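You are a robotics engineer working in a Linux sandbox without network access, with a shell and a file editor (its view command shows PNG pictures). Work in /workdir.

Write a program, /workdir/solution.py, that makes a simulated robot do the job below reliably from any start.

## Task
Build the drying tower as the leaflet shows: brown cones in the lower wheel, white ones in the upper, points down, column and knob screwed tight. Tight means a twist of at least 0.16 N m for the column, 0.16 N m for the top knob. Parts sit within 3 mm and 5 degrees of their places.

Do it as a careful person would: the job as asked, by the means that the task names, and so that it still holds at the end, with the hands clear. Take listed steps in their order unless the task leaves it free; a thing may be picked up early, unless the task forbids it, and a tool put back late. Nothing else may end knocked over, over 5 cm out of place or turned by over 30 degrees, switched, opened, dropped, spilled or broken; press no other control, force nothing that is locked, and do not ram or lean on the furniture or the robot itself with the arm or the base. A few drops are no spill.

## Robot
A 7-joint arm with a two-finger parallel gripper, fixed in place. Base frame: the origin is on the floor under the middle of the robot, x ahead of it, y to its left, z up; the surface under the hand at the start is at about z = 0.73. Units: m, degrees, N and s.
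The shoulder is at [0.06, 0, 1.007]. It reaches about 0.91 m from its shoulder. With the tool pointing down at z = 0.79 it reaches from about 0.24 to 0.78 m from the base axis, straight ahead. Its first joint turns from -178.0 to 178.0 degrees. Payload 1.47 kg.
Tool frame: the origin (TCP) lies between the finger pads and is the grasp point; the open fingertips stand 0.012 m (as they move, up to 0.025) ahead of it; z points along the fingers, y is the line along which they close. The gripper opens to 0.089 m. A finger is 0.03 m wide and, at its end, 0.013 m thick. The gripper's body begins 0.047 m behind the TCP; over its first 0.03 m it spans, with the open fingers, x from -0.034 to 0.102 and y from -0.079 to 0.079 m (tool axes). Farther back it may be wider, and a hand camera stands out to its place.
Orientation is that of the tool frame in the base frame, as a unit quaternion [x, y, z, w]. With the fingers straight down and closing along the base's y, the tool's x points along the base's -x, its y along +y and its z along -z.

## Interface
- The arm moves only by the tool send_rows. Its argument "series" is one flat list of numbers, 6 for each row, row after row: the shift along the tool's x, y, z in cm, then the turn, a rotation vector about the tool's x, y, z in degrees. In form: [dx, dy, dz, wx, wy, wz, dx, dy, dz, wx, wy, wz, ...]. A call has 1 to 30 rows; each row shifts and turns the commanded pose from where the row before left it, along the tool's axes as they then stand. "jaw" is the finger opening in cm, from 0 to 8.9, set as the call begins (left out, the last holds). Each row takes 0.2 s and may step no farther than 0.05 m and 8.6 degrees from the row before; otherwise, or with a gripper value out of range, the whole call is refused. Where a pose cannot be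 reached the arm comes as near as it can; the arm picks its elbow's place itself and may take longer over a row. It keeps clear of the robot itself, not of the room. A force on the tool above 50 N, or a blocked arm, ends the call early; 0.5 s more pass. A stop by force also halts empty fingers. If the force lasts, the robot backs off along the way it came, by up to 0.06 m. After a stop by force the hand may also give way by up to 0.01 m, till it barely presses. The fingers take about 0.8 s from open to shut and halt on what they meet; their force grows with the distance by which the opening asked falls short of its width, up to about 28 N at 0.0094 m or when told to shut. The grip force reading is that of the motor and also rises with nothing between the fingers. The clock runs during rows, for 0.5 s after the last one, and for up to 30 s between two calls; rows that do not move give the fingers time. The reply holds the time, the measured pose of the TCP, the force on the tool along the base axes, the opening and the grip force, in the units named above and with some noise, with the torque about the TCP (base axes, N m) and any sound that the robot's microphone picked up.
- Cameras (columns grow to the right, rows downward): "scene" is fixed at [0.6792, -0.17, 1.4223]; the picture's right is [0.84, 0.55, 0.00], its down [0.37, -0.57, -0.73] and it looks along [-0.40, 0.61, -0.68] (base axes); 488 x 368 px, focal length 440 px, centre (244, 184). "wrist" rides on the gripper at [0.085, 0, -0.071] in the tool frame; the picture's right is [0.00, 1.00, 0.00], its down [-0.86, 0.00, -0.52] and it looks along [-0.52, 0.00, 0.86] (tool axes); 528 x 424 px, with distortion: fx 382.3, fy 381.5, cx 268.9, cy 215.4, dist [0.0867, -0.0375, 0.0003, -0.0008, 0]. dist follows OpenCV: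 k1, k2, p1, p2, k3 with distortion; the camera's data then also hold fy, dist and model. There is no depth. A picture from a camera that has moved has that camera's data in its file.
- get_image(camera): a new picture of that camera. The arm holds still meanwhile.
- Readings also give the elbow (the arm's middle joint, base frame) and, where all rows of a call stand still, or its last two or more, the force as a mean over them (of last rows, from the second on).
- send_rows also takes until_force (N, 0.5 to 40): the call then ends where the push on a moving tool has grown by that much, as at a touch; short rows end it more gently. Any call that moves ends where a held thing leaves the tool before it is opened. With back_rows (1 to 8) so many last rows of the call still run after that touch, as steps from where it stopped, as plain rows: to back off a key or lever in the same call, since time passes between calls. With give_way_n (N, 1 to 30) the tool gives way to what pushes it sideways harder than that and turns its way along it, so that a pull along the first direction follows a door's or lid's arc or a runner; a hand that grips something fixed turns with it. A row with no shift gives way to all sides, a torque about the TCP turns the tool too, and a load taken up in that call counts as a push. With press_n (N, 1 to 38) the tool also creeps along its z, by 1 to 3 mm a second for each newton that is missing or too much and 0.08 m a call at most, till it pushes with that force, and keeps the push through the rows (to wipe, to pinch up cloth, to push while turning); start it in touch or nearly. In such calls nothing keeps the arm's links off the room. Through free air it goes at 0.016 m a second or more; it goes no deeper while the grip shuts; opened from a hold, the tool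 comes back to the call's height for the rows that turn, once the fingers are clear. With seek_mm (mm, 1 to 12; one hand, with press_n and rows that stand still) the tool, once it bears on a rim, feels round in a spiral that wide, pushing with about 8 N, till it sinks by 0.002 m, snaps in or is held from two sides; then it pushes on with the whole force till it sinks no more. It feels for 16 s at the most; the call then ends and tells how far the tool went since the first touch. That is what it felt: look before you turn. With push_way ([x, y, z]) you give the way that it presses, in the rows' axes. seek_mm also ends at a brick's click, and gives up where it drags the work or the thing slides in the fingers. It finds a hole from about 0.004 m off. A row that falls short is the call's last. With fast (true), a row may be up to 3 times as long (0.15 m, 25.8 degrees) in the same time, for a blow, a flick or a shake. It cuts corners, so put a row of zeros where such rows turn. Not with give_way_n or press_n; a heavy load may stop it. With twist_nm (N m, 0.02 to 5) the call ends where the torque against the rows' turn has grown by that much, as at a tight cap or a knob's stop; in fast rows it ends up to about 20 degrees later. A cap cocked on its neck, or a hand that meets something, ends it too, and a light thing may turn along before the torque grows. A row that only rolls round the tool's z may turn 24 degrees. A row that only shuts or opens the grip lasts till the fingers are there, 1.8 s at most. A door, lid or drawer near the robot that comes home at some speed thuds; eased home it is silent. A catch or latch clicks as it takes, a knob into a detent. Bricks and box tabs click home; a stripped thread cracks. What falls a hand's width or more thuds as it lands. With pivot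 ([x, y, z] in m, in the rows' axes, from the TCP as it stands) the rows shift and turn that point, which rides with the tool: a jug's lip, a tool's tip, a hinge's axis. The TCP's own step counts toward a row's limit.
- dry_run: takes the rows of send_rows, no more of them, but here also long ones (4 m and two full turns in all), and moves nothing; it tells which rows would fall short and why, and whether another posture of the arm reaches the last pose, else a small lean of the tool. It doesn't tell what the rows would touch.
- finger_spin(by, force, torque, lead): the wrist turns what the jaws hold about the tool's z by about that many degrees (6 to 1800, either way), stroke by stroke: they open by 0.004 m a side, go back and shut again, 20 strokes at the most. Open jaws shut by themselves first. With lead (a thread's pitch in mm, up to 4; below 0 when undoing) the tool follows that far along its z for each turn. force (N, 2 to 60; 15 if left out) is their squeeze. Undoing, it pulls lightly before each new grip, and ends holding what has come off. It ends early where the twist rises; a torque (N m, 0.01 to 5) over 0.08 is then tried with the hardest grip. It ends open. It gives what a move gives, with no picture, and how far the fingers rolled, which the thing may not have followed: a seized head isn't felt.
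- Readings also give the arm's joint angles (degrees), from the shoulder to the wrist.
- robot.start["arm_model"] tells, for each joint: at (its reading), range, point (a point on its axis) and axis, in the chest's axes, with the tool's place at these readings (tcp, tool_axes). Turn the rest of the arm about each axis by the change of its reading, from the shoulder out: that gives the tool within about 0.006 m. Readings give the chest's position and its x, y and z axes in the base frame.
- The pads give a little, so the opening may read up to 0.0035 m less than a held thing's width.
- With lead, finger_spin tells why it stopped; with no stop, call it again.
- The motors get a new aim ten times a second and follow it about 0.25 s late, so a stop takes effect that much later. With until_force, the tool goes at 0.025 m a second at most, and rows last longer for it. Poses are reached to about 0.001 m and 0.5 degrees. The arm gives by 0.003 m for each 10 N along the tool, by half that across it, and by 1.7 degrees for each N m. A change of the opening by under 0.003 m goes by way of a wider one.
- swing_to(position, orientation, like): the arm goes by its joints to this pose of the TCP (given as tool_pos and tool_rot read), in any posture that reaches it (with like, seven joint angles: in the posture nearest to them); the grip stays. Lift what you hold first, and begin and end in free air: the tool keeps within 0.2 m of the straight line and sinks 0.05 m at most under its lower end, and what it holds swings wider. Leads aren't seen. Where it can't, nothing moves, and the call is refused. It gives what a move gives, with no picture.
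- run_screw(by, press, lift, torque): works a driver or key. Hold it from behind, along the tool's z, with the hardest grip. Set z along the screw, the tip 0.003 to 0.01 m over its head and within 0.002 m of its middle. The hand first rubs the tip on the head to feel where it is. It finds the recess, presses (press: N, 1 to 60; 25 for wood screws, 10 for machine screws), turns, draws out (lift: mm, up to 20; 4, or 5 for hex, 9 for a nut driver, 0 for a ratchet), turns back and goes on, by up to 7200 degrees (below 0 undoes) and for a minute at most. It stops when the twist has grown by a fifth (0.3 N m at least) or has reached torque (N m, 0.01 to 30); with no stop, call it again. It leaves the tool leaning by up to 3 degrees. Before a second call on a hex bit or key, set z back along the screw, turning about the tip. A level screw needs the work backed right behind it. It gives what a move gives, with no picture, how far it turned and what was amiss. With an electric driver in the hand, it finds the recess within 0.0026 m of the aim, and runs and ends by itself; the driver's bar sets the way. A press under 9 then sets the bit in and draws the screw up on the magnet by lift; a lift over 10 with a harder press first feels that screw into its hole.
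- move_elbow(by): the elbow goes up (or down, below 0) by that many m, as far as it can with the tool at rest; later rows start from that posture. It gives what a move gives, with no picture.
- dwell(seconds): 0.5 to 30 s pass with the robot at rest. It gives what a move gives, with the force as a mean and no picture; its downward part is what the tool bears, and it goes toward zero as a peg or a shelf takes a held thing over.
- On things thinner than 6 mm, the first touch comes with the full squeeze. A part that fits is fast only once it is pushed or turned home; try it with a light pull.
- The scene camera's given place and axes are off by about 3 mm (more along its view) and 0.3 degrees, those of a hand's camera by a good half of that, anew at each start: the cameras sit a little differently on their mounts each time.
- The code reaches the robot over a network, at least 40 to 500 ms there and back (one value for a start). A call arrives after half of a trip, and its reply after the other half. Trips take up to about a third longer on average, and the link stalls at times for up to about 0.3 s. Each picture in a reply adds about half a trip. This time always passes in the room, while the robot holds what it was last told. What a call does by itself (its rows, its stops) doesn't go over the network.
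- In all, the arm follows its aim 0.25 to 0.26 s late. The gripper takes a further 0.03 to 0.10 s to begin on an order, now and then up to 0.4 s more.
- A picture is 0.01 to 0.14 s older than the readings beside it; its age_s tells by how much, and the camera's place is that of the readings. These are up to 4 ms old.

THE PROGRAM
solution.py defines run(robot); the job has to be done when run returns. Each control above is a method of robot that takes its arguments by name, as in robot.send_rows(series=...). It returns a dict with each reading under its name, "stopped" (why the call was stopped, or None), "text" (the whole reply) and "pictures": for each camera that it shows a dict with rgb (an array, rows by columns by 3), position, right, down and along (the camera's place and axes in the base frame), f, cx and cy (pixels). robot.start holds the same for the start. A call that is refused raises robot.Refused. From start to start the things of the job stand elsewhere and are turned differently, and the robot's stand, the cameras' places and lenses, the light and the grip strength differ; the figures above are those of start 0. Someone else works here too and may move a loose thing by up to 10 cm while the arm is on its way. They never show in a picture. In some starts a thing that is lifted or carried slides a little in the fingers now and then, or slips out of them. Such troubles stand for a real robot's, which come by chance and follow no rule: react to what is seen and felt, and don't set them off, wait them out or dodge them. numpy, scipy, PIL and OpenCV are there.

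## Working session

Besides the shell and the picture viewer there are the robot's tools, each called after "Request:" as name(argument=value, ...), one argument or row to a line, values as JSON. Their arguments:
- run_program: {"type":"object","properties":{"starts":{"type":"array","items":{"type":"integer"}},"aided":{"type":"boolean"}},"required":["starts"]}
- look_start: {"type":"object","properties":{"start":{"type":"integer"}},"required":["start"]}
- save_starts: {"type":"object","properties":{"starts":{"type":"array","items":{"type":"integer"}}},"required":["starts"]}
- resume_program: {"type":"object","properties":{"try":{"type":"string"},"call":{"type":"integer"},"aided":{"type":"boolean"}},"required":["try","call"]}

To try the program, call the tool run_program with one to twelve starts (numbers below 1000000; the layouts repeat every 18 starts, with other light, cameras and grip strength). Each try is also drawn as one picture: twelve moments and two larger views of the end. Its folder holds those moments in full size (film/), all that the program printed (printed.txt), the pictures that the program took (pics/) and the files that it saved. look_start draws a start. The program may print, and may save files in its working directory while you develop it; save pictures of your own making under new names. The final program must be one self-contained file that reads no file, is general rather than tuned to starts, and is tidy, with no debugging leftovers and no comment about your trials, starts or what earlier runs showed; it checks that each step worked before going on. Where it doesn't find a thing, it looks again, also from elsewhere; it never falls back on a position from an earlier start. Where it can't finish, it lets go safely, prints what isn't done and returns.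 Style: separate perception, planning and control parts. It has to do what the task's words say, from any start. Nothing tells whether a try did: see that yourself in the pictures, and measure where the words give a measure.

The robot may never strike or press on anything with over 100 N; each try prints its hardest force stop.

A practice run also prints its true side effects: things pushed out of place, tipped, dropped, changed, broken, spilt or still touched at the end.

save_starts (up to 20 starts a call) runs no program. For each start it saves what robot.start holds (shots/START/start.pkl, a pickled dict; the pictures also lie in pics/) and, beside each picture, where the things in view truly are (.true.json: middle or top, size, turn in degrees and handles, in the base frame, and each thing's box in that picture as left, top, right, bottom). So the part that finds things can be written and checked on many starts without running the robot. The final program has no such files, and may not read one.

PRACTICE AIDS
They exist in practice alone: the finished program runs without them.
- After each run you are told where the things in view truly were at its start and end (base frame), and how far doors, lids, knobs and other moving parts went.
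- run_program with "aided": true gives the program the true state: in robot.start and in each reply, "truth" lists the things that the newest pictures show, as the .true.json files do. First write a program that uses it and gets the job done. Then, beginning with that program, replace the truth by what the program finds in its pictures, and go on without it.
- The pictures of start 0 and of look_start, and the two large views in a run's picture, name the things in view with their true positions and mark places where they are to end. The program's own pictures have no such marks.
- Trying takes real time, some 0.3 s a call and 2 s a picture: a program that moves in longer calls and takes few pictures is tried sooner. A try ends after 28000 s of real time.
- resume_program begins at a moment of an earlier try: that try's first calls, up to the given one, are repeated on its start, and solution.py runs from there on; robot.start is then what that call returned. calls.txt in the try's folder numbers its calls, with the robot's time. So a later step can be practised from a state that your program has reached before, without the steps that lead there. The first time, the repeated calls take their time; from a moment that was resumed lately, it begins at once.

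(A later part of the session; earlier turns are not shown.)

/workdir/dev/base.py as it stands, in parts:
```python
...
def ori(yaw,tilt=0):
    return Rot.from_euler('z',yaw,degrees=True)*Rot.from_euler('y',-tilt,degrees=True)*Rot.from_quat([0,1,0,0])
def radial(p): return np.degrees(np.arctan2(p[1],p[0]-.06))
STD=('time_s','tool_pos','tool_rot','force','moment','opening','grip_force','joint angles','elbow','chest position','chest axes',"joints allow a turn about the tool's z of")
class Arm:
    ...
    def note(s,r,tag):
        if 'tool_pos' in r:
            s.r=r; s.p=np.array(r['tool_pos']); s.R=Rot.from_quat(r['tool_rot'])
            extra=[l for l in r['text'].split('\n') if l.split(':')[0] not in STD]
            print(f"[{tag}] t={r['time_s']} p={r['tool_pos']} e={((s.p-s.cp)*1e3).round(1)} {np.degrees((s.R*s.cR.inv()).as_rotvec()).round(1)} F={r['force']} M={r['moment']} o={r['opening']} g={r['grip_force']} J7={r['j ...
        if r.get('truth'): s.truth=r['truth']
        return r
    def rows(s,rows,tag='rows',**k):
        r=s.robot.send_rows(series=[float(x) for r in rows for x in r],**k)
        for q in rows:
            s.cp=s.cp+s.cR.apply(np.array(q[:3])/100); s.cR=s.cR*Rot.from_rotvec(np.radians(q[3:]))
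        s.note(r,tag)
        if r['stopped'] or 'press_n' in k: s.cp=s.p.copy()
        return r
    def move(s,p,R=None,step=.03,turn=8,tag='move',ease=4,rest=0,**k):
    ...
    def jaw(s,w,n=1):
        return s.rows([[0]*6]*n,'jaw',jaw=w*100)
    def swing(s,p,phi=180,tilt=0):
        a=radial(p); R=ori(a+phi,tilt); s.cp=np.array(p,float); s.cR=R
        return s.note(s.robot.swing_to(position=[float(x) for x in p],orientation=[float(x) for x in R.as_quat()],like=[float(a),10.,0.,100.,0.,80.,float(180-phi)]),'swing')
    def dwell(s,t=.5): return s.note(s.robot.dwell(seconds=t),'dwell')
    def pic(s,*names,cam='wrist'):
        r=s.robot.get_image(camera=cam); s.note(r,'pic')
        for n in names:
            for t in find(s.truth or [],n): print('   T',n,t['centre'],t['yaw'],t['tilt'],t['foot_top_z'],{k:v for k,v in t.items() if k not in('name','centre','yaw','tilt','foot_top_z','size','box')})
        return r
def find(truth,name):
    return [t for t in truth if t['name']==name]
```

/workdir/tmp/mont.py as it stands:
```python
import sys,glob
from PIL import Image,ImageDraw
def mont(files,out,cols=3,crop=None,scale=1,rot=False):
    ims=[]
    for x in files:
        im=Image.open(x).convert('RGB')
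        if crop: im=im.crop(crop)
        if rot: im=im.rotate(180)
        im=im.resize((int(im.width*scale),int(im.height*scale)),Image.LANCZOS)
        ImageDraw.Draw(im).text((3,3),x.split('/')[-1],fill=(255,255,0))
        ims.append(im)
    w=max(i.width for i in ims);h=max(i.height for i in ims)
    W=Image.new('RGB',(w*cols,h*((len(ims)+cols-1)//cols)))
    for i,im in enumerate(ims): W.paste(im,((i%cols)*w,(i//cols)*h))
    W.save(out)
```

Request:
resume_program(
  try="008_start0",
  call=35,
  aided=true,
)

```text
start 0: the program ran to its end; ended at 291 s after 91 calls; force stops 0; side effects: none; picture: runs/010_start0/film.png
truly, at the start (base frame, m): tower foot middle [0.254, 0.35, 0.765], turned -80.0 degrees; cone wheel middle [0.414, 0.527, 0.75], turned -33.0 degrees; cone wheel middle [0.229, 0.634, 0.75], turned -43.0 degrees; brown cone middle [0.431, 0.297, 0.78], turned -41.0 degrees; brown cone middle [0.46, 0.272, 0.78], turned -41.0 degrees; brown cone middle [0.489, 0.248, 0.78], turned -41.0 degrees; brown cone middle [0.517, 0.223, 0.78], turned -41.0 degrees; brown cone middle [0.546, 0.198, 0.78], turned -41.0 degrees; white cone middle [0.46, 0.331, 0.78], turned -41.0 degrees; white cone middle [0.489, 0.307, 0.78], turned -41.0 degrees; white cone middle [0.518, 0.282, 0.78], turned -41.0 degrees; white cone middle [0.547, 0.257, 0.78], turned -41.0 degrees; white cone middle [0.576, 0.233, 0.78], turned -41.0 degrees; column middle [0.031, 0.634, 0.786], turned -31.0 degrees; top knob middle [0.163, 0.55, 0.741], turned -73.0 degrees; carrying block middle [0.503, 0.265, 0.745], turned -41.0 degrees
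truly, at the end (base frame, m): tower foot middle [0.254, 0.35, 0.765], turned -80.0 degrees; cone wheel middle [0.254, 0.35, 0.77], turned -28.0 degrees; cone wheel middle [0.229, 0.634, 0.75], turned -43.0 degrees; brown cone middle [0.294, 0.328, 0.795], turned -106.0 degrees; brown cone middle [0.286, 0.381, 0.795], turned -32.0 degrees; brown cone middle [0.234, 0.391, 0.795], turned 46.0 degrees; brown cone middle [0.208, 0.343, 0.795], turned 122.0 degrees; brown cone middle [0.246, 0.304, 0.795], turned -163.0 degrees; white cone middle [0.46, 0.331, 0.78], turned -41.0 degrees; white cone middle [0.489, 0.307, 0.78], turned -41.0 degrees; white cone middle [0.518, 0.282, 0.78], turned -41.0 degrees; white cone middle [0.547, 0.257, 0.78], turned -41.0 degrees; white cone middle [0.576, 0.233, 0.78], turned -41.0 degrees; column middle [0.254, 0.35, 0.847], turned -54.0 degrees; top knob middle [0.163, 0.55, 0.741], turned -73.0 degrees; carrying block middle [0.503, 0.265, 0.745], turned -41.0 degrees
p=[0.5469, 0.1984, 0.95] e=[0.4 0.1 0. ] [ 0.  -0.1  0.1] F=[1.0, 0.5, -0.6] M=[0.02, -0.02, 0.0] o=0.0224 g=0.1 J7=-0.6 []
[move] t=270.2 p=[0.5463, 0.1987, 0.8223] e=[-0.2  0.4  0.3] [ 0.  -0.1  0.1] F=[0.0, -1.0, 0.1] M=[-0.06, 0.0, -0.02] o=0.0265 g=0.0 J7=-0.1 []
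[jaw] t=271.4 p=[0.5463, 0.1987, 0.8222] e=[-0.2  0.4  0.2] [ 0.  -0.1  0.1] F=[0.4, 0.0, -0.7] M=[0.01, 0.0, 0.0] o=0.0116 g=1.6 J7=-0.1 ['mean force: [-0.07, -0.09, 0.05]']
   T brown cone [0.546, 0.199, 0.78] -41.0 0 [0.738, 0.822] [0.012, 0.012, 0.084]
[move] t=273.9 p=[0.5482, 0.1988, 0.9492] e=[ 1.7  0.5 -0.8] [ 0.  -0.1  0.1] F=[0.4, -0.3, -0.2] M=[-0.01, 0.03, 0.0] o=0.0116 g=2.6 J7=-0.1 []
   T brown cone [0.548, 0.199, 0.907] -41.0 0 [0.865, 0.949] [0.012, 0.012, 0.084]
[move] t=275.8 p=[0.5464, 0.1967, 0.9995] e=[-0.1 -1.6 -0.5] [ 0.  -0.1  0.1] F=[0.1, 0.3, -1.3] M=[-0.02, 0.01, 0.0] o=0.0116 g=2.3 J7=-0.2 []
[swing] t=279.5 p=[0.2429, 0.2821, 1.0] e=[ 0.6 -0.2  0. ] [-0.2  0.  -0. ] F=[0.1, 0.1, 0.2] M=[0.03, -0.01, 0.02] o=0.0116 g=1.5 J7=148.4 []
[swing] t=280.4 p=[0.2459, 0.305, 0.9503] e=[-0.4  0.   0.3] [-0.2  0.  -0.2] F=[-0.4, -0.9, -1.0] M=[0.0, 0.01, 0.01] o=0.0116 g=1.9 J7=147.6 []
[move] t=282.4 p=[0.2454, 0.3049, 0.8624] e=[-0.9 -0.1 -0.6] [ 0.   0.  -0.1] F=[0.5, -0.5, 0.0] M=[0.03, 0.0, 0.0] o=0.0116 g=2.3 J7=149.8 []
   T brown cone [0.245, 0.305, 0.82] -163.0 0 [0.778, 0.862] [0.012, 0.012, 0.084]
[move] t=285.6 p=[0.2464, 0.3032, 0.8371] e=[ 0.1 -1.8  5.1] [ 0.   0.  -0.1] F=[0.2, 1.1, -0.7] M=[-0.03, 0.01, -0.01] o=0.0116 g=1.1 J7=151.1 ["stopped in row 11: the force on the tool changed by as much as was asked; the commanded pose now lies on the row's line, as far along as the tool got"]
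[dwell] t=286.7 p=[0.2472, 0.3039, 0.8371] e=[0.8 0.7 0. ] [ 0.   0.  -0.1] F=[-0.3, -1.0, -0.1] M=[-0.02, 0.02, 0.01] o=0.0116 g=25.0 J7=151.2 ['mean force: [-0.01, 0.16, -0.02]']
   T brown cone [0.247, 0.304, 0.795] -163.0 1 [0.753, 0.837] [0.012, 0.012, 0.084]
[jaw] t=288.1 p=[0.2472, 0.3039, 0.8371] e=[0.8 0.7 0. ] [ 0.   0.  -0.1] F=[0.2, -0.5, -0.4] M=[0.02, -0.02, 0.0] o=0.0223 g=0.1 J7=151.1 ['mean force: [0.36, 0.15, -0.16]']
[move] t=290.5 p=[0.2467, 0.3065, 0.9615] e=[0.4 1.5 1.5] [ 0.   0.  -0.1] F=[1.1, 0.2, -0.6] M=[-0.02, -0.04, 0.04] o=0.0223 g=0.0 J7=147.1 []
   T cone wheel [0.254, 0.35, 0.77] -28.0 0 [0.75, 0.79] {}
   T cone wheel [0.229, 0.634, 0.75] -43.0 0 [0.73, 0.77] {}
   T brown cone [0.246, 0.304, 0.795] -163.0 0 [0.753, 0.837] [0.012, 0.012, 0.084]
```

```bash
cd /workdir; d=$(ls -d runs/* | tail -1); echo $d; grep -v "0.229, 0.634" $d/printed.txt | grep -v '^.swing'| sed 's/; the commanded.*//' | cut -c1-230 | head -90; ls $d/pics | grep png | tr '\n' ' '
```

```text
runs/010_start0
[start] t=173.0 p=[0.2545, 0.3507, 0.8625] e=[0. 0. 0.] [0. 0. 0.] F=[1.1, 0.2, 0.4] M=[0.01, 0.01, 0.03] o=0.0378 g=0.0 J7=-5.2 ['taken']
[move] t=175.2 p=[0.2538, 0.3499, 0.9596] e=[-0.5 -0.4 -0.4] [ 0.  0. -0.] F=[-0.3, -0.8, -0.7] M=[0.0, 0.01, 0.0] o=0.0447 g=0.1 J7=-8.1 []
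[move] t=178.9 p=[0.4305, 0.2976, 0.8275] e=[-0.6  0.4 -0.5] [-0.   0.1 -0.2] F=[0.8, -0.4, -1.4] M=[-0.01, 0.02, -0.04] o=0.0261 g=0.1 J7=3.4 []
[jaw] t=180.1 p=[0.4305, 0.2977, 0.8276] e=[-0.6  0.5 -0.4] [-0.   0.1 -0.2] F=[0.0, -0.5, -0.6] M=[-0.01, 0.0, 0.0] o=0.0113 g=2.5 J7=3.4 ['mean force: [-0.01, 0.06, 0.15]']
   T brown cone [0.431, 0.297, 0.78] -41.0 0 [0.738, 0.822] [0.012, 0.012, 0.084]
[move] t=182.6 p=[0.4314, 0.2971, 0.9505] e=[ 0.3 -0.1  0.5] [-0.   0.1 -0.2] F=[0.3, 0.3, 0.4] M=[0.03, 0.01, 0.01] o=0.0113 g=2.1 J7=0.5 []
   T brown cone [0.432, 0.297, 0.903] -41.0 0 [0.861, 0.945] [0.012, 0.012, 0.084]
[move] t=184.5 p=[0.4314, 0.2972, 1.0002] e=[0.3 0.  0.2] [-0.   0.1 -0.2] F=[-0.7, -1.1, -0.2] M=[0.0, -0.02, 0.0] o=0.0113 g=2.5 J7=0.1 []
[move] t=189.8 p=[0.2946, 0.3291, 0.8698] e=[-0.3  0.4  0.8] [ 0.1  0.2 -0. ] F=[0.3, 0.1, -0.5] M=[0.03, -0.02, 0.03] o=0.0113 g=2.4 J7=81.6 []
   T brown cone [0.295, 0.329, 0.822] -107.0 0 [0.78, 0.864] [0.012, 0.012, 0.084]
[move] t=192.9 p=[0.2952, 0.3285, 0.8421] e=[ 0.3 -0.2  4.1] [ 0.1  0.2 -0. ] F=[0.3, -0.2, -0.6] M=[0.01, -0.02, 0.03] o=0.0113 g=2.7 J7=81.9 ["stopped in row 11: the force on the tool changed by as much as was asked
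[dwell] t=194.0 p=[0.2952, 0.3286, 0.8422] e=[0.  0.1 0.1] [ 0.1  0.2 -0. ] F=[-0.6, -0.2, -0.7] M=[-0.05, -0.01, -0.02] o=0.0113 g=2.1 J7=81.9 ['mean force: [-0.13, 0.08, -0.12]']
   T brown cone [0.295, 0.329, 0.795] -107.0 1 [0.753, 0.837] [0.012, 0.012, 0.084]
[jaw] t=195.1 p=[0.2949, 0.3283, 0.8422] e=[-0.3 -0.2  0.1] [ 0.1  0.2 -0. ] F=[-0.4, -0.6, 0.4] M=[0.02, 0.06, 0.0] o=0.0218 g=0.2 J7=81.9 ['mean force: [0.11, -0.03, -0.02]']
[move] t=197.3 p=[0.2949, 0.3284, 0.9601] e=[-0.  -0.3  0.1] [ 0.1  0.2 -0. ] F=[0.0, 0.2, 0.6] M=[-0.01, -0.01, 0.02] o=0.0218 g=0.0 J7=80.6 []
   T cone wheel [0.254, 0.35, 0.77] -28.0 0 [0.75, 0.79] {}
   T brown cone [0.294, 0.328, 0.795] -106.0 0 [0.753, 0.837] [0.012, 0.012, 0.084]
[move] t=202.2 p=[0.4591, 0.273, 0.8282] e=[-0.8  0.6  0.2] [-0.3  0.  -0.2] F=[0.0, -0.6, 0.1] M=[0.01, -0.02, 0.01] o=0.0259 g=0.0 J7=1.0 []
[jaw] t=203.4 p=[0.459, 0.2731, 0.8282] e=[-0.9  0.7  0.2] [-0.3  0.  -0.2] F=[0.1, 0.9, -0.4] M=[0.01, -0.03, 0.01] o=0.0111 g=7.5 J7=1.0 ['mean force: [0.09, 0.13, 0.27]']
   T brown cone [0.459, 0.273, 0.78] -41.0 1 [0.738, 0.822] [0.012, 0.012, 0.084]
[move] t=205.9 p=[0.4599, 0.2716, 0.9503] e=[-0.  -0.8  0.3] [-0.3  0.  -0.2] F=[0.0, -0.1, 0.8] M=[-0.01, 0.03, -0.01] o=0.0111 g=7.4 J7=0.4 []
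   T brown cone [0.46, 0.272, 0.902] -41.0 0 [0.86, 0.944] [0.012, 0.012, 0.084]
[move] t=207.8 p=[0.4594, 0.2731, 1.0002] e=[-0.5  0.7  0.2] [-0.3  0.  -0.2] F=[0.1, -0.6, 0.8] M=[0.01, 0.0, 0.02] o=0.0111 g=7.1 J7=0.5 []
[move] t=212.1 p=[0.2872, 0.3829, 0.8693] e=[-0.2  0.6  0.3] [ 0.1  0.  -0.3] F=[0.5, -0.2, -0.6] M=[-0.03, 0.05, -0.02] o=0.0111 g=6.8 J7=15.6 []
   T brown cone [0.287, 0.383, 0.821] -31.0 0 [0.779, 0.863] [0.012, 0.012, 0.084]
[move] t=215.2 p=[0.2863, 0.3825, 0.8431] e=[-1.1  0.2  5.1] [-0.  -0.  -0.3] F=[-0.2, 0.0, 0.4] M=[-0.02, 0.0, 0.02] o=0.0111 g=7.6 J7=15.9 ["stopped in row 11: the force on the tool changed by as much as was asked
[dwell] t=216.3 p=[0.2864, 0.3827, 0.8432] e=[0.1 0.2 0.1] [-0.  -0.  -0.3] F=[-0.4, 0.2, 0.5] M=[-0.04, 0.01, -0.03] o=0.0111 g=7.4 J7=15.9 ['mean force: [0.03, -0.14, 1.0]']
   T brown cone [0.286, 0.383, 0.795] -31.0 1 [0.753, 0.837] [0.012, 0.012, 0.084]
[jaw] t=217.4 p=[0.2863, 0.3826, 0.8431] e=[0.  0.1 0. ] [-0.   0.1  0. ] F=[-0.6, 0.1, -0.2] M=[-0.04, 0.0, 0.03] o=0.0212 g=0.0 J7=15.5 ['mean force: [0.04, -0.14, 0.1]']
[move] t=219.6 p=[0.2892, 0.3821, 0.9595] e=[ 1.8 -0.2 -0.5] [-0. -0.  0.] F=[0.9, -0.2, 0.1] M=[-0.01, 0.02, -0.03] o=0.0212 g=0.0 J7=14.7 []
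   T cone wheel [0.254, 0.35, 0.77] -27.0 0 [0.75, 0.79] {}
   T brown cone [0.286, 0.382, 0.795] -31.0 0 [0.753, 0.837] [0.012, 0.012, 0.084]
[move] t=223.4 p=[0.4885, 0.2478, 0.8277] e=[-0.3  0.1 -0.3] [-0.1 -0.   0.1] F=[-0.8, 0.2, 0.2] M=[-0.02, -0.03, 0.03] o=0.0258 g=0.1 J7=-0.1 []
[jaw] t=224.8 p=[0.4885, 0.2478, 0.8278] e=[-0.3  0.1 -0.2] [-0.1 -0.   0.1] F=[-0.1, 0.9, -0.2] M=[0.02, -0.01, 0.0] o=0.0112 g=28.0 J7=-0.1 ['mean force: [0.08, -0.03, 0.04]']
   T brown cone [0.489, 0.248, 0.78] -40.0 0 [0.738, 0.822] [0.012, 0.012, 0.084]
[move] t=227.4 p=[0.4886, 0.2474, 0.9506] e=[-0.2 -0.3  0.6] [-0.1 -0.   0.1] F=[0.2, 0.0, 0.2] M=[0.0, -0.03, 0.02] o=0.0112 g=27.4 J7=-0.1 []
   T brown cone [0.489, 0.247, 0.903] -40.0 0 [0.861, 0.945] [0.012, 0.012, 0.084]
[move] t=229.3 p=[0.4894, 0.2481, 0.9998] e=[ 0.6  0.4 -0.2] [-0.1 -0.   0.1] F=[-0.1, -0.1, 0.3] M=[-0.01, -0.01, 0.02] o=0.0112 g=27.9 J7=-0.1 []
[move] t=234.0 p=[0.2346, 0.392, 0.8689] e=[ 0.5  0.4 -0.1] [-0.2 -0.  -0. ] F=[0.2, 0.4, 0.0] M=[0.01, -0.01, 0.02] o=0.0112 g=27.8 J7=-49.8 []
   T brown cone [0.235, 0.392, 0.821] 45.0 0 [0.779, 0.863] [0.012, 0.012, 0.084]
[move] t=237.1 p=[0.2349, 0.3912, 0.8427] e=[ 0.8 -0.4  4.7] [-0.2 -0.  -0. ] F=[0.1, 0.7, 0.5] M=[0.02, 0.01, 0.02] o=0.0112 g=27.9 J7=-49.4 ["stopped in row 11: the force on the tool changed by as much as was asked
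[dwell] t=238.2 p=[0.2348, 0.3911, 0.8427] e=[-0.1 -0.1  0. ] [-0.2 -0.  -0. ] F=[-0.4, -0.5, 1.3] M=[-0.01, -0.02, 0.0] o=0.0112 g=28.5 J7=-49.4 ['mean force: [-0.22, 0.2, 0.44]']
   T brown cone [0.235, 0.391, 0.795] 45.0 0 [0.753, 0.837] [0.012, 0.012, 0.084]
[jaw] t=239.3 p=[0.2348, 0.3911, 0.8426] e=[-0.1 -0.1 -0.1] [-0.2 -0.  -0. ] F=[-0.7, 0.0, 0.6] M=[0.01, -0.01, 0.0] o=0.0219 g=0.0 J7=-49.4 ['mean force: [0.11, 0.09, 0.52]']
[move] t=241.5 p=[0.2347, 0.3931, 0.9594] e=[ 0.6  1.5 -0.6] [-0.2 -0.  -0. ] F=[0.3, -0.3, -0.8] M=[0.01, 0.02, 0.02] o=0.0219 g=0.1 J7=-50.5 []
   T cone wheel [0.254, 0.35, 0.77] -29.0 0 [0.75, 0.79] {}
   T brown cone [0.235, 0.391, 0.795] 45.0 0 [0.753, 0.837] [0.012, 0.012, 0.084]
[move] t=245.6 p=[0.5186, 0.2222, 0.8338] e=[ 1.  -0.8 -0.2] [-0.1 -0.1 -0.2] F=[0.4, 0.2, -0.3] M=[-0.03, 0.0, 0.0] o=0.0258 g=0.0 J7=-0.3 []
[jaw] t=246.8 p=[0.5186, 0.2222, 0.8338] e=[ 1.  -0.8 -0.2] [-0.1 -0.1 -0.2] F=[0.5, -0.3, -0.3] M=[0.0, -0.01, 0.0] o=0.0115 g=1.2 J7=-0.3 ['mean force: [0.27, 0.1, -0.18]']
   T brown cone [0.518, 0.222, 0.78] -41.0 1 [0.738, 0.822] [0.012, 0.012, 0.084]
[move] t=249.1 p=[0.5184, 0.2226, 0.9496] e=[ 0.8 -0.4 -0.4] [ 0.1 -0.2 -0.2] F=[0.6, -0.3, 0.1] M=[0.04, 0.01, 0.02] o=0.0115 g=1.0 J7=0.1 []
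   T brown cone [0.518, 0.223, 0.896] -41.0 1 [0.854, 0.938] [0.012, 0.012, 0.084]
[move] t=251.0 p=[0.5177, 0.2237, 0.9997] e=[ 0.1  0.7 -0.3] [-0.1 -0.1 -0.2] F=[-0.1, 0.3, -0.4] M=[-0.04, 0.01, 0.03] o=0.0115 g=1.0 J7=0.2 []
[move] t=257.1 p=[0.2088, 0.3437, 0.8746] e=[ 0.1 -0.2 -0.4] [-0.1  0.2  0.1] F=[-0.1, -0.3, -0.8] M=[0.01, 0.01, 0.01] o=0.0115 g=1.2 J7=-117.9 []
   T brown cone [0.209, 0.343, 0.821] 122.0 1 [0.779, 0.863] [0.012, 0.012, 0.084]
[move] t=260.3 p=[0.2091, 0.3442, 0.8479] e=[0.4 0.3 3.9] [-0.1  0.2  0.1] F=[0.2, -0.2, -0.1] M=[-0.01, -0.04, 0.0] o=0.0115 g=1.0 J7=-119.1 ["stopped in row 11: the force on the tool changed by as much as was asked
[dwell] t=261.4 p=[0.2083, 0.3437, 0.8479] e=[-0.8 -0.5  0. ] [-0.   0.2  0.1] F=[0.0, -1.0, 0.3] M=[-0.03, -0.03, 0.01] o=0.0115 g=1.1 J7=-118.9 ['mean force: [-0.1, 0.4, 0.06]']
   T brown cone [0.208, 0.344, 0.796] 121.0 1 [0.754, 0.839] [0.012, 0.012, 0.084]
[jaw] t=262.5 p=[0.2083, 0.3438, 0.8479] e=[-0.8 -0.4  0. ] [-0.   0.2  0.1] F=[-1.0, -0.2, -0.1] M=[-0.01, 0.03, 0.02] o=0.0224 g=0.1 J7=-118.9 ['mean force: [0.44, 0.22, -0.13]']
[move] t=264.6 p=[0.209, 0.344, 0.9592] e=[ 0.3  0.1 -0.8] [-0.1  0.2  0.1] F=[-0.5, -0.3, 0.6] M=[0.0, -0.03, 0.02] o=0.0224 g=0.1 J7=-116.9 []
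   T cone wheel [0.254, 0.35, 0.77] -29.0 0 [0.75, 0.79] {}
   T brown cone [0.208, 0.344, 0.795] 120.0 0 [0.753, 0.837] [0.012, 0.012, 0.084]
[move] t=270.2 p=[0.5463, 0.1987, 0.8223] e=[-0.2  0.4  0.3] [ 0.  -0.1  0.1] F=[0.0, -1.0, 0.1] M=[-0.06, 0.0, -0.02] o=0.0265 g=0.0 J7=-0.1 []
[jaw] t=271.4 p=[0.5463, 0.1987, 0.8222] e=[-0.2  0.4  0.2] [ 0.  -0.1  0.1] F=[0.4, 0.0, -0.7] M=[0.01, 0.0, 0.0] o=0.0116 g=1.6 J7=-0.1 ['mean force: [-0.07, -0.09, 0.05]']
   T brown cone [0.546, 0.199, 0.78] -41.0 0 [0.738, 0.822] [0.012, 0.012, 0.084]
[move] t=273.9 p=[0.5482, 0.1988, 0.9492] e=[ 1.7  0.5 -0.8] [ 0.  -0.1  0.1] F=[0.4, -0.3, -0.2] M=[-0.01, 0.03, 0.0] o=0.0116 g=2.6 J7=-0.1 []
   T brown cone [0.548, 0.199, 0.907] -41.0 0 [0.865, 0.949] [0.012, 0.012, 0.084]
[move] t=275.8 p=[0.5464, 0.1967, 0.9995] e=[-0.1 -1.6 -0.5] [ 0.  -0.1  0.1] F=[0.1, 0.3, -1.3] M=[-0.02, 0.01, 0.0] o=0.0116 g=2.3 J7=-0.2 []
[move] t=282.4 p=[0.2454, 0.3049, 0.8624] e=[-0.9 -0.1 -0.6] [ 0.   0.  -0.1] F=[0.5, -0.5, 0.0] M=[0.03, 0.0, 0.0] o=0.0116 g=2.3 J7=149.8 []
   T brown cone [0.245, 0.305, 0.82] -163.0 0 [0.778, 0.862] [0.012, 0.012, 0.084]
[move] t=285.6 p=[0.2464, 0.3032, 0.8371] e=[ 0.1 -1.8  5.1] [ 0.   0.  -0.1] F=[0.2, 1.1, -0.7] M=[-0.03, 0.01, -0.01] o=0.0116 g=1.1 J7=151.1 ["stopped in row 11: the force on the tool changed by as much as was asked
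[dwell] t=286.7 p=[0.2472, 0.3039, 0.8371] e=[0.8 0.7 0. ] [ 0.   0.  -0.1] F=[-0.3, -1.0, -0.1] M=[-0.02, 0.02, 0.01] o=0.0116 g=25.0 J7=151.2 ['mean force: [-0.01, 0.16, -0.02]']
   T brown cone [0.247, 0.304, 0.795] -163.0 1 [0.753, 0.837] [0.012, 0.012, 0.084]
[jaw] t=288.1 p=[0.2472, 0.3039, 0.8371] e=[0.8 0.7 0. ] [ 0.   0.  -0.1] F=[0.2, -0.5, -0.4] M=[0.02, -0.02, 0.0] o=0.0223 g=0.1 J7=151.1 ['mean force: [0.36, 0.15, -0.16]']
[move] t=290.5 p=[0.2467, 0.3065, 0.9615] e=[0.4 1.5 1.5] [ 0.   0.  -0.1] F=[1.1, 0.2, -0.6] M=[-0.02, -0.04, 0.04] o=0.0223 g=0.0 J7=147.1 []
   T cone wheel [0.254, 0.35, 0.77] -28.0 0 [0.75, 0.79] {}
   T brown cone [0.246, 0.304, 0.795] -163.0 0 [0.753, 0.837] [0.012, 0.012, 0.084]
048_wrist.png 053_wrist.png 056_wrist.png 061_wrist.png 062_scene.png 065_wrist.png 068_wrist.png 073_wrist.png 075_wrist.png 080_wrist.png 081_scene.png 084_wrist.png 087_wrist.png 092_wrist.png 094_wrist.png 099_wrist.png 100_scene.png 103_wrist.png 106_wrist.png 111_wrist.png 113_wrist.png 118_wrist.png 119_scene.png 122_wrist.png 125_wrist.png 130_wrist.png 132_wrist.png 137_wrist.png 138_scene.png 141_wrist.png 144_wrist.png 
```

```bash
cd /workdir; python3 -c "
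import sys; sys.path.insert(0,'tmp')
from mont import *
P='runs/010_start0/pics/%03d_wrist.png'
mont([P%i for i in (53,56,61,65,99,106)],'tmp/m0.png',3,rot=True)
"
cat dev/base.py > solution.py; cat >> solution.py <<'E'
def run(robot):
    a=Arm(robot)
    foot=np.array([.2543,.3503]); w=np.array([.229,.634]); kn=np.array([.163,.55])
    a.move([*a.cp[:2],1.0],jaw=5)
    a.swing([*w,.95])
    a.move([*w,.7815])
    a.jaw(0)
    a.move([*w,.97])
    R=ori(radial(w)+180+14)
    a.move([*foot,.97],R)
    a.move([*foot,.903+.0515+.004],R,rest=2)
    a.pic('cone wheel')
    a.move([*foot,.895],R,step=.005,until_force=4,ease=0)
    a.pic('cone wheel')
    a.jaw(.05)
    a.move([*foot,.98])
    a.pic('cone wheel')
    a.swing([*kn,.98])
    a.move([*kn,.7615],jaw=4.8)
    a.pic('top knob')
    a.jaw(0,3)
    a.pic('top knob')
    a.move([*kn,.96],rest=2)
    a.pic('top knob')
    a.move([*foot,.96],ori(radial(foot)+180))
    a.move([*foot,.903+.0315+.004],rest=2)
    a.pic('top knob')
    a.move([*foot,.92],step=.002,until_force=3,ease=0)
    a.pic('top knob')
    a.rows([[0]*6]*8,'press',press_n=5)
    a.pic('top knob')
    for i in range(4):
        r=a.note(robot.finger_spin(by=1800,force=15,torque=0.26,lead=1.25),'spin')
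        print({k:v for k,v in r.items() if k not in STD and k not in('text','truth')})
        a.pic('top knob','column','tower foot','cone wheel')
        if r['stopped']: break
    a.cp=a.p; a.cR=a.R
    a.move([*foot,1.0],jaw=5)
    a.pic('top knob'); a.pic(cam='scene')
E
```

```text
(no output)
```

Request:
resume_program(
  try="010_start0",
  call=126,
  aided=true,
)

```text
start 0: the program ran to its end; ended at 489 s after 36 calls; force stops 0; side effects: none; picture: runs/011_start0/film.png
truly, at the start (base frame, m): tower foot middle [0.254, 0.35, 0.765], turned -80.0 degrees; cone wheel middle [0.414, 0.527, 0.75], turned -33.0 degrees; cone wheel middle [0.229, 0.634, 0.75], turned -43.0 degrees; brown cone middle [0.431, 0.297, 0.78], turned -41.0 degrees; brown cone middle [0.46, 0.272, 0.78], turned -41.0 degrees; brown cone middle [0.489, 0.248, 0.78], turned -41.0 degrees; brown cone middle [0.517, 0.223, 0.78], turned -41.0 degrees; brown cone middle [0.546, 0.198, 0.78], turned -41.0 degrees; white cone middle [0.46, 0.331, 0.78], turned -41.0 degrees; white cone middle [0.489, 0.307, 0.78], turned -41.0 degrees; white cone middle [0.518, 0.282, 0.78], turned -41.0 degrees; white cone middle [0.547, 0.257, 0.78], turned -41.0 degrees; white cone middle [0.576, 0.233, 0.78], turned -41.0 degrees; column middle [0.031, 0.634, 0.786], turned -31.0 degrees; top knob middle [0.163, 0.55, 0.741], turned -73.0 degrees; carrying block middle [0.503, 0.265, 0.745], turned -41.0 degrees
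truly, at the end (base frame, m): tower foot middle [0.254, 0.35, 0.765], turned -80.0 degrees; cone wheel middle [0.254, 0.35, 0.77], turned -28.0 degrees; cone wheel middle [0.254, 0.351, 0.872], turned -34.0 degrees; brown cone middle [0.294, 0.328, 0.795], turned -107.0 degrees; brown cone middle [0.287, 0.382, 0.795], turned -32.0 degrees; brown cone middle [0.246, 0.304, 0.795], turned -162.0 degrees; white cone middle [0.46, 0.331, 0.78], turned -41.0 degrees; white cone middle [0.489, 0.307, 0.78], turned -41.0 degrees; white cone middle [0.518, 0.282, 0.78], turned -41.0 degrees; white cone middle [0.547, 0.257, 0.78], turned -41.0 degrees; white cone middle [0.576, 0.233, 0.78], turned -41.0 degrees; column middle [0.254, 0.35, 0.847], turned -59.0 degrees; top knob middle [0.254, 0.35, 0.904], turned -92.0 degrees; carrying block middle [0.503, 0.265, 0.745], turned -41.0 degrees
0.254, 0.35, 0.911] -91.0 0 [0.9, 0.923] {}
[press] t=335.9 p=[0.2538, 0.3502, 0.9327] e=[-0.1  0.   0. ] [-0.1 -0.1  0.2] F=[1.0, -0.2, 5.2] M=[0.0, 0.03, 0.0] o=0.0299 g=27.6 J7=1.2 ['mean force: [1.04, -0.14, 4.57]']
   T top knob [0.254, 0.35, 0.911] -91.0 0 [0.9, 0.923] {}
[spin] t=398.8 p=[0.2543, 0.3503, 0.93] e=[ 0.5  0.1 -2.7] [  -0.7    0.5 -160.4] F=[-0.6, 0.6, 0.5] M=[-0.02, -0.03, 0.01] o=0.045 g=0.0 J7=152.2 ['mean force: [0.04, -0.04, -0.45]', 'fingers rolled: 1060.0', 'strokes: 7']
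{'stopped': None, 'mean force': [0.04, -0.04, -0.45], 'fingers rolled': 1060.0, 'strokes': 7, 'pictures': {}}
   T top knob [0.254, 0.35, 0.908] -72.0 0 [0.896, 0.919] {}
   T column [0.254, 0.35, 0.847] -54.0 0 [0.79, 0.903] {}
   T tower foot [0.254, 0.35, 0.765] -80.0 0 [0.73, 0.801] {}
   T cone wheel [0.254, 0.35, 0.77] -28.0 0 [0.75, 0.79] {}
   T cone wheel [0.254, 0.351, 0.872] -29.0 0 [0.852, 0.892] {}
[spin] t=461.6 p=[0.2541, 0.3499, 0.9278] e=[ 0.3 -0.3 -4.9] [  0.6  -0.7 179.1] F=[-0.6, 0.2, 0.0] M=[-0.03, 0.0, -0.02] o=0.045 g=0.0 J7=169.5 ['mean force: [-0.09, -0.01, 0.16]', 'fingers rolled: 920.0', 'strokes: 6']
{'stopped': None, 'mean force': [-0.09, -0.01, 0.16], 'fingers rolled': 920.0, 'strokes': 6, 'pictures': {}}
   T top knob [0.254, 0.35, 0.905] 88.0 0 [0.893, 0.916] {}
   T column [0.254, 0.35, 0.847] -54.0 0 [0.79, 0.903] {}
   T tower foot [0.254, 0.35, 0.765] -80.0 0 [0.73, 0.801] {}
   T cone wheel [0.254, 0.35, 0.77] -28.0 0 [0.75, 0.79] {}
   T cone wheel [0.254, 0.351, 0.872] -29.0 0 [0.852, 0.892] {}
[spin] t=486.3 p=[0.2544, 0.3494, 0.9278] e=[ 0.6 -0.8 -4.9] [  -0.2    0.7 -120.3] F=[0.2, -0.9, 0.0] M=[0.01, -0.01, 0.0] o=0.045 g=0.1 J7=111.2 ['mean force: [-0.07, 0.05, -0.03]', 'fingers rolled: 134.0', 'strokes: 3', 'stopped: the twist at the wrist rose to the torque asked for']
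{'stopped': 'the twist at the wrist rose to the torque asked for', 'mean force': [-0.07, 0.05, -0.03], 'fingers rolled': 134.0, 'strokes': 3, 'pictures': {}}
   T top knob [0.254, 0.35, 0.904] -92.0 0 [0.892, 0.915] {}
   T column [0.254, 0.35, 0.847] -59.0 0 [0.79, 0.903] {}
   T tower foot [0.254, 0.35, 0.765] -80.0 0 [0.73, 0.801] {}
   T cone wheel [0.254, 0.35, 0.77] -28.0 0 [0.75, 0.79] {}
   T cone wheel [0.254, 0.351, 0.872] -34.0 0 [0.852, 0.892] {}
[move] t=488.4 p=[0.255, 0.3495, 0.9996] e=[ 0.7 -0.8 -0.4] [0. 0. 0.] F=[-0.1, -0.2, 0.6] M=[0.0, 0.04, -0.01] o=0.05 g=0.1 J7=109.7 []
   T top knob [0.254, 0.35, 0.904] -92.0 0 [0.892, 0.915] {}
```

View /workdir/tmp/m0.png

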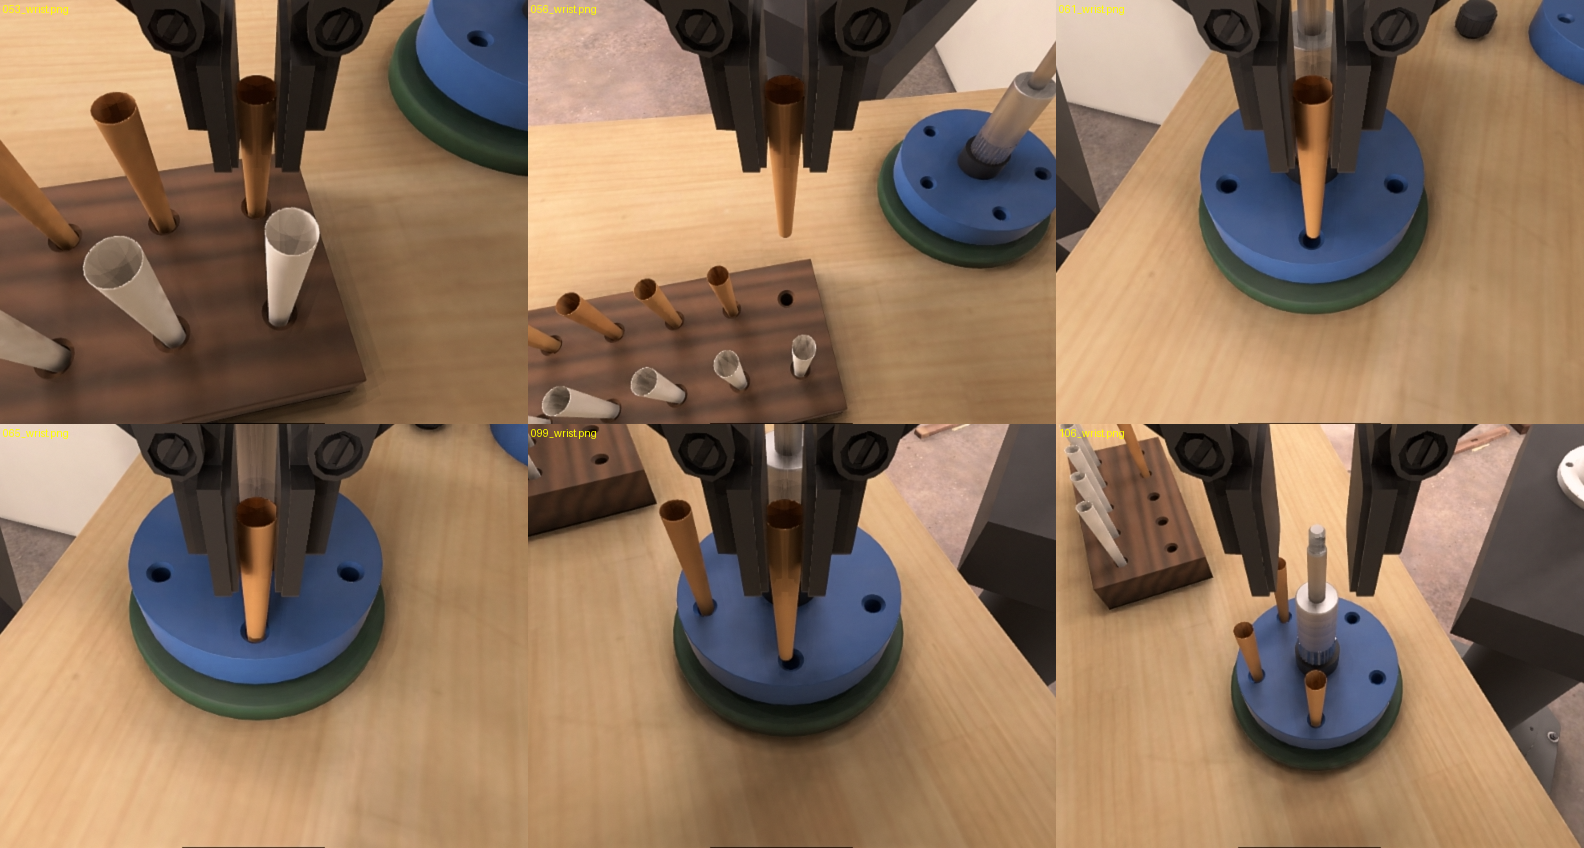

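```bash
cd /workdir; cat dev/base.py > solution.py; cat >> solution.py <<'E'
CAM=np.array([.085,0,-.071]); AL=np.array([-.516,0,.8566])
def run(robot):
    a=Arm(robot)
    K={}
    def upd():
        for t in a.truth or []:
            L=K.setdefault(t['name'],[])
            d=[np.hypot(*(np.array(t['centre'][:2])-x['centre'][:2])) for x in L]
            if L and min(d)<.015: continue
            L.append(t)
    upd()
    a.move([*a.cp[:2],1.1])
    for ang in (0,33,66,99):
        a.swing([.06+.5*np.cos(np.radians(ang)),.5*np.sin(np.radians(ang)),1.12],180,-31)
        a.pic(); upd()
        if ang in(0,99): a.pic(cam='scene'); upd()
    for n,L in K.items():
        if 'cone' not in n or 'wheel' in n: print('KNOWN',n,[(t['centre'],t['yaw']) for t in L])
    foot=np.array(K['tower foot'][0]['centre'][:2])
    def near(q,name):
        T=find(a.truth,name)
        if not T: return None
        return min(T,key=lambda t:np.linalg.norm(np.array(t['centre'])-q))
    def rel(name,tag):
        t=near(a.p-[0,0,.03],name)
        print('   REL',tag,name,None if t is None else (a.R.inv().apply(np.array(t['centre'])-a.p)*1000).round(0),t and (t['tilt'],t['centre']),'o',a.r['opening'],'t',a.r['time_s'])
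    jobs=[('cone wheel',t,.7815,0,5) for t in K['cone wheel']]+[('column',K['column'][0],.802,0,4.5)]+[('brown cone',t,.828,.008,2.6) for t in K['brown cone'][:5]]+[('top knob',K['top knob'][0],.7615,0,4.8)]+[('white cone',t,.828,.008,2.6) for t in K['white cone'][:3]]
    for name,t,z,jw,op in jobs:
        q=np.array(t['centre'][:2]); r=np.hypot(q[0]-.06,q[1])
        if r>.69:
            u=(q-[.06,0])/r
            a.swing([*(q-u*.06),.92],180,-28); a.pic(); continue
        a.swing([*q,.95]); a.move([*q,z+.085],jaw=op)
        a.pic()
        t2=near(np.array(t['centre']),name)
        if t2 is None: print('GONE',name); a.move([*q,.95]); continue
        q2=np.array(t2['centre'][:2])
        if np.linalg.norm(q2-q)>.003: print('MOVED',name,q,q2,a.r['time_s']); a.move([*q,.95]); continue
        a.move([*q,z]); rel(name,'down')
        a.jaw(jw); rel(name,'shut')
        w=a.r['opening']
        ok=True
        for tag,p in (('up',[*q,.95]),('over',[*foot,.95]),('wait',None),('back',[*q,.95]),('down',[*q,z+.001])):
            if p is None: a.pic()
            elif tag=='down': a.move([*q,z+.03]); a.move(p,step=.005,until_force=4,ease=0)
            else: a.move(p,ori(radial(p)+180))
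            rel(name,tag)
            if a.r['opening']<w-.002 or (a.r['stopped'] and tag!='down'):
                print('LOST',name,tag,a.r['text'].split('\n')[11:]); a.dwell(2); a.pic(name); a.pic(name,cam='scene'); ok=False; break
        a.jaw(op/100)
        a.move([*a.cp[:2],.95])
E
```

```text
(no output)
```

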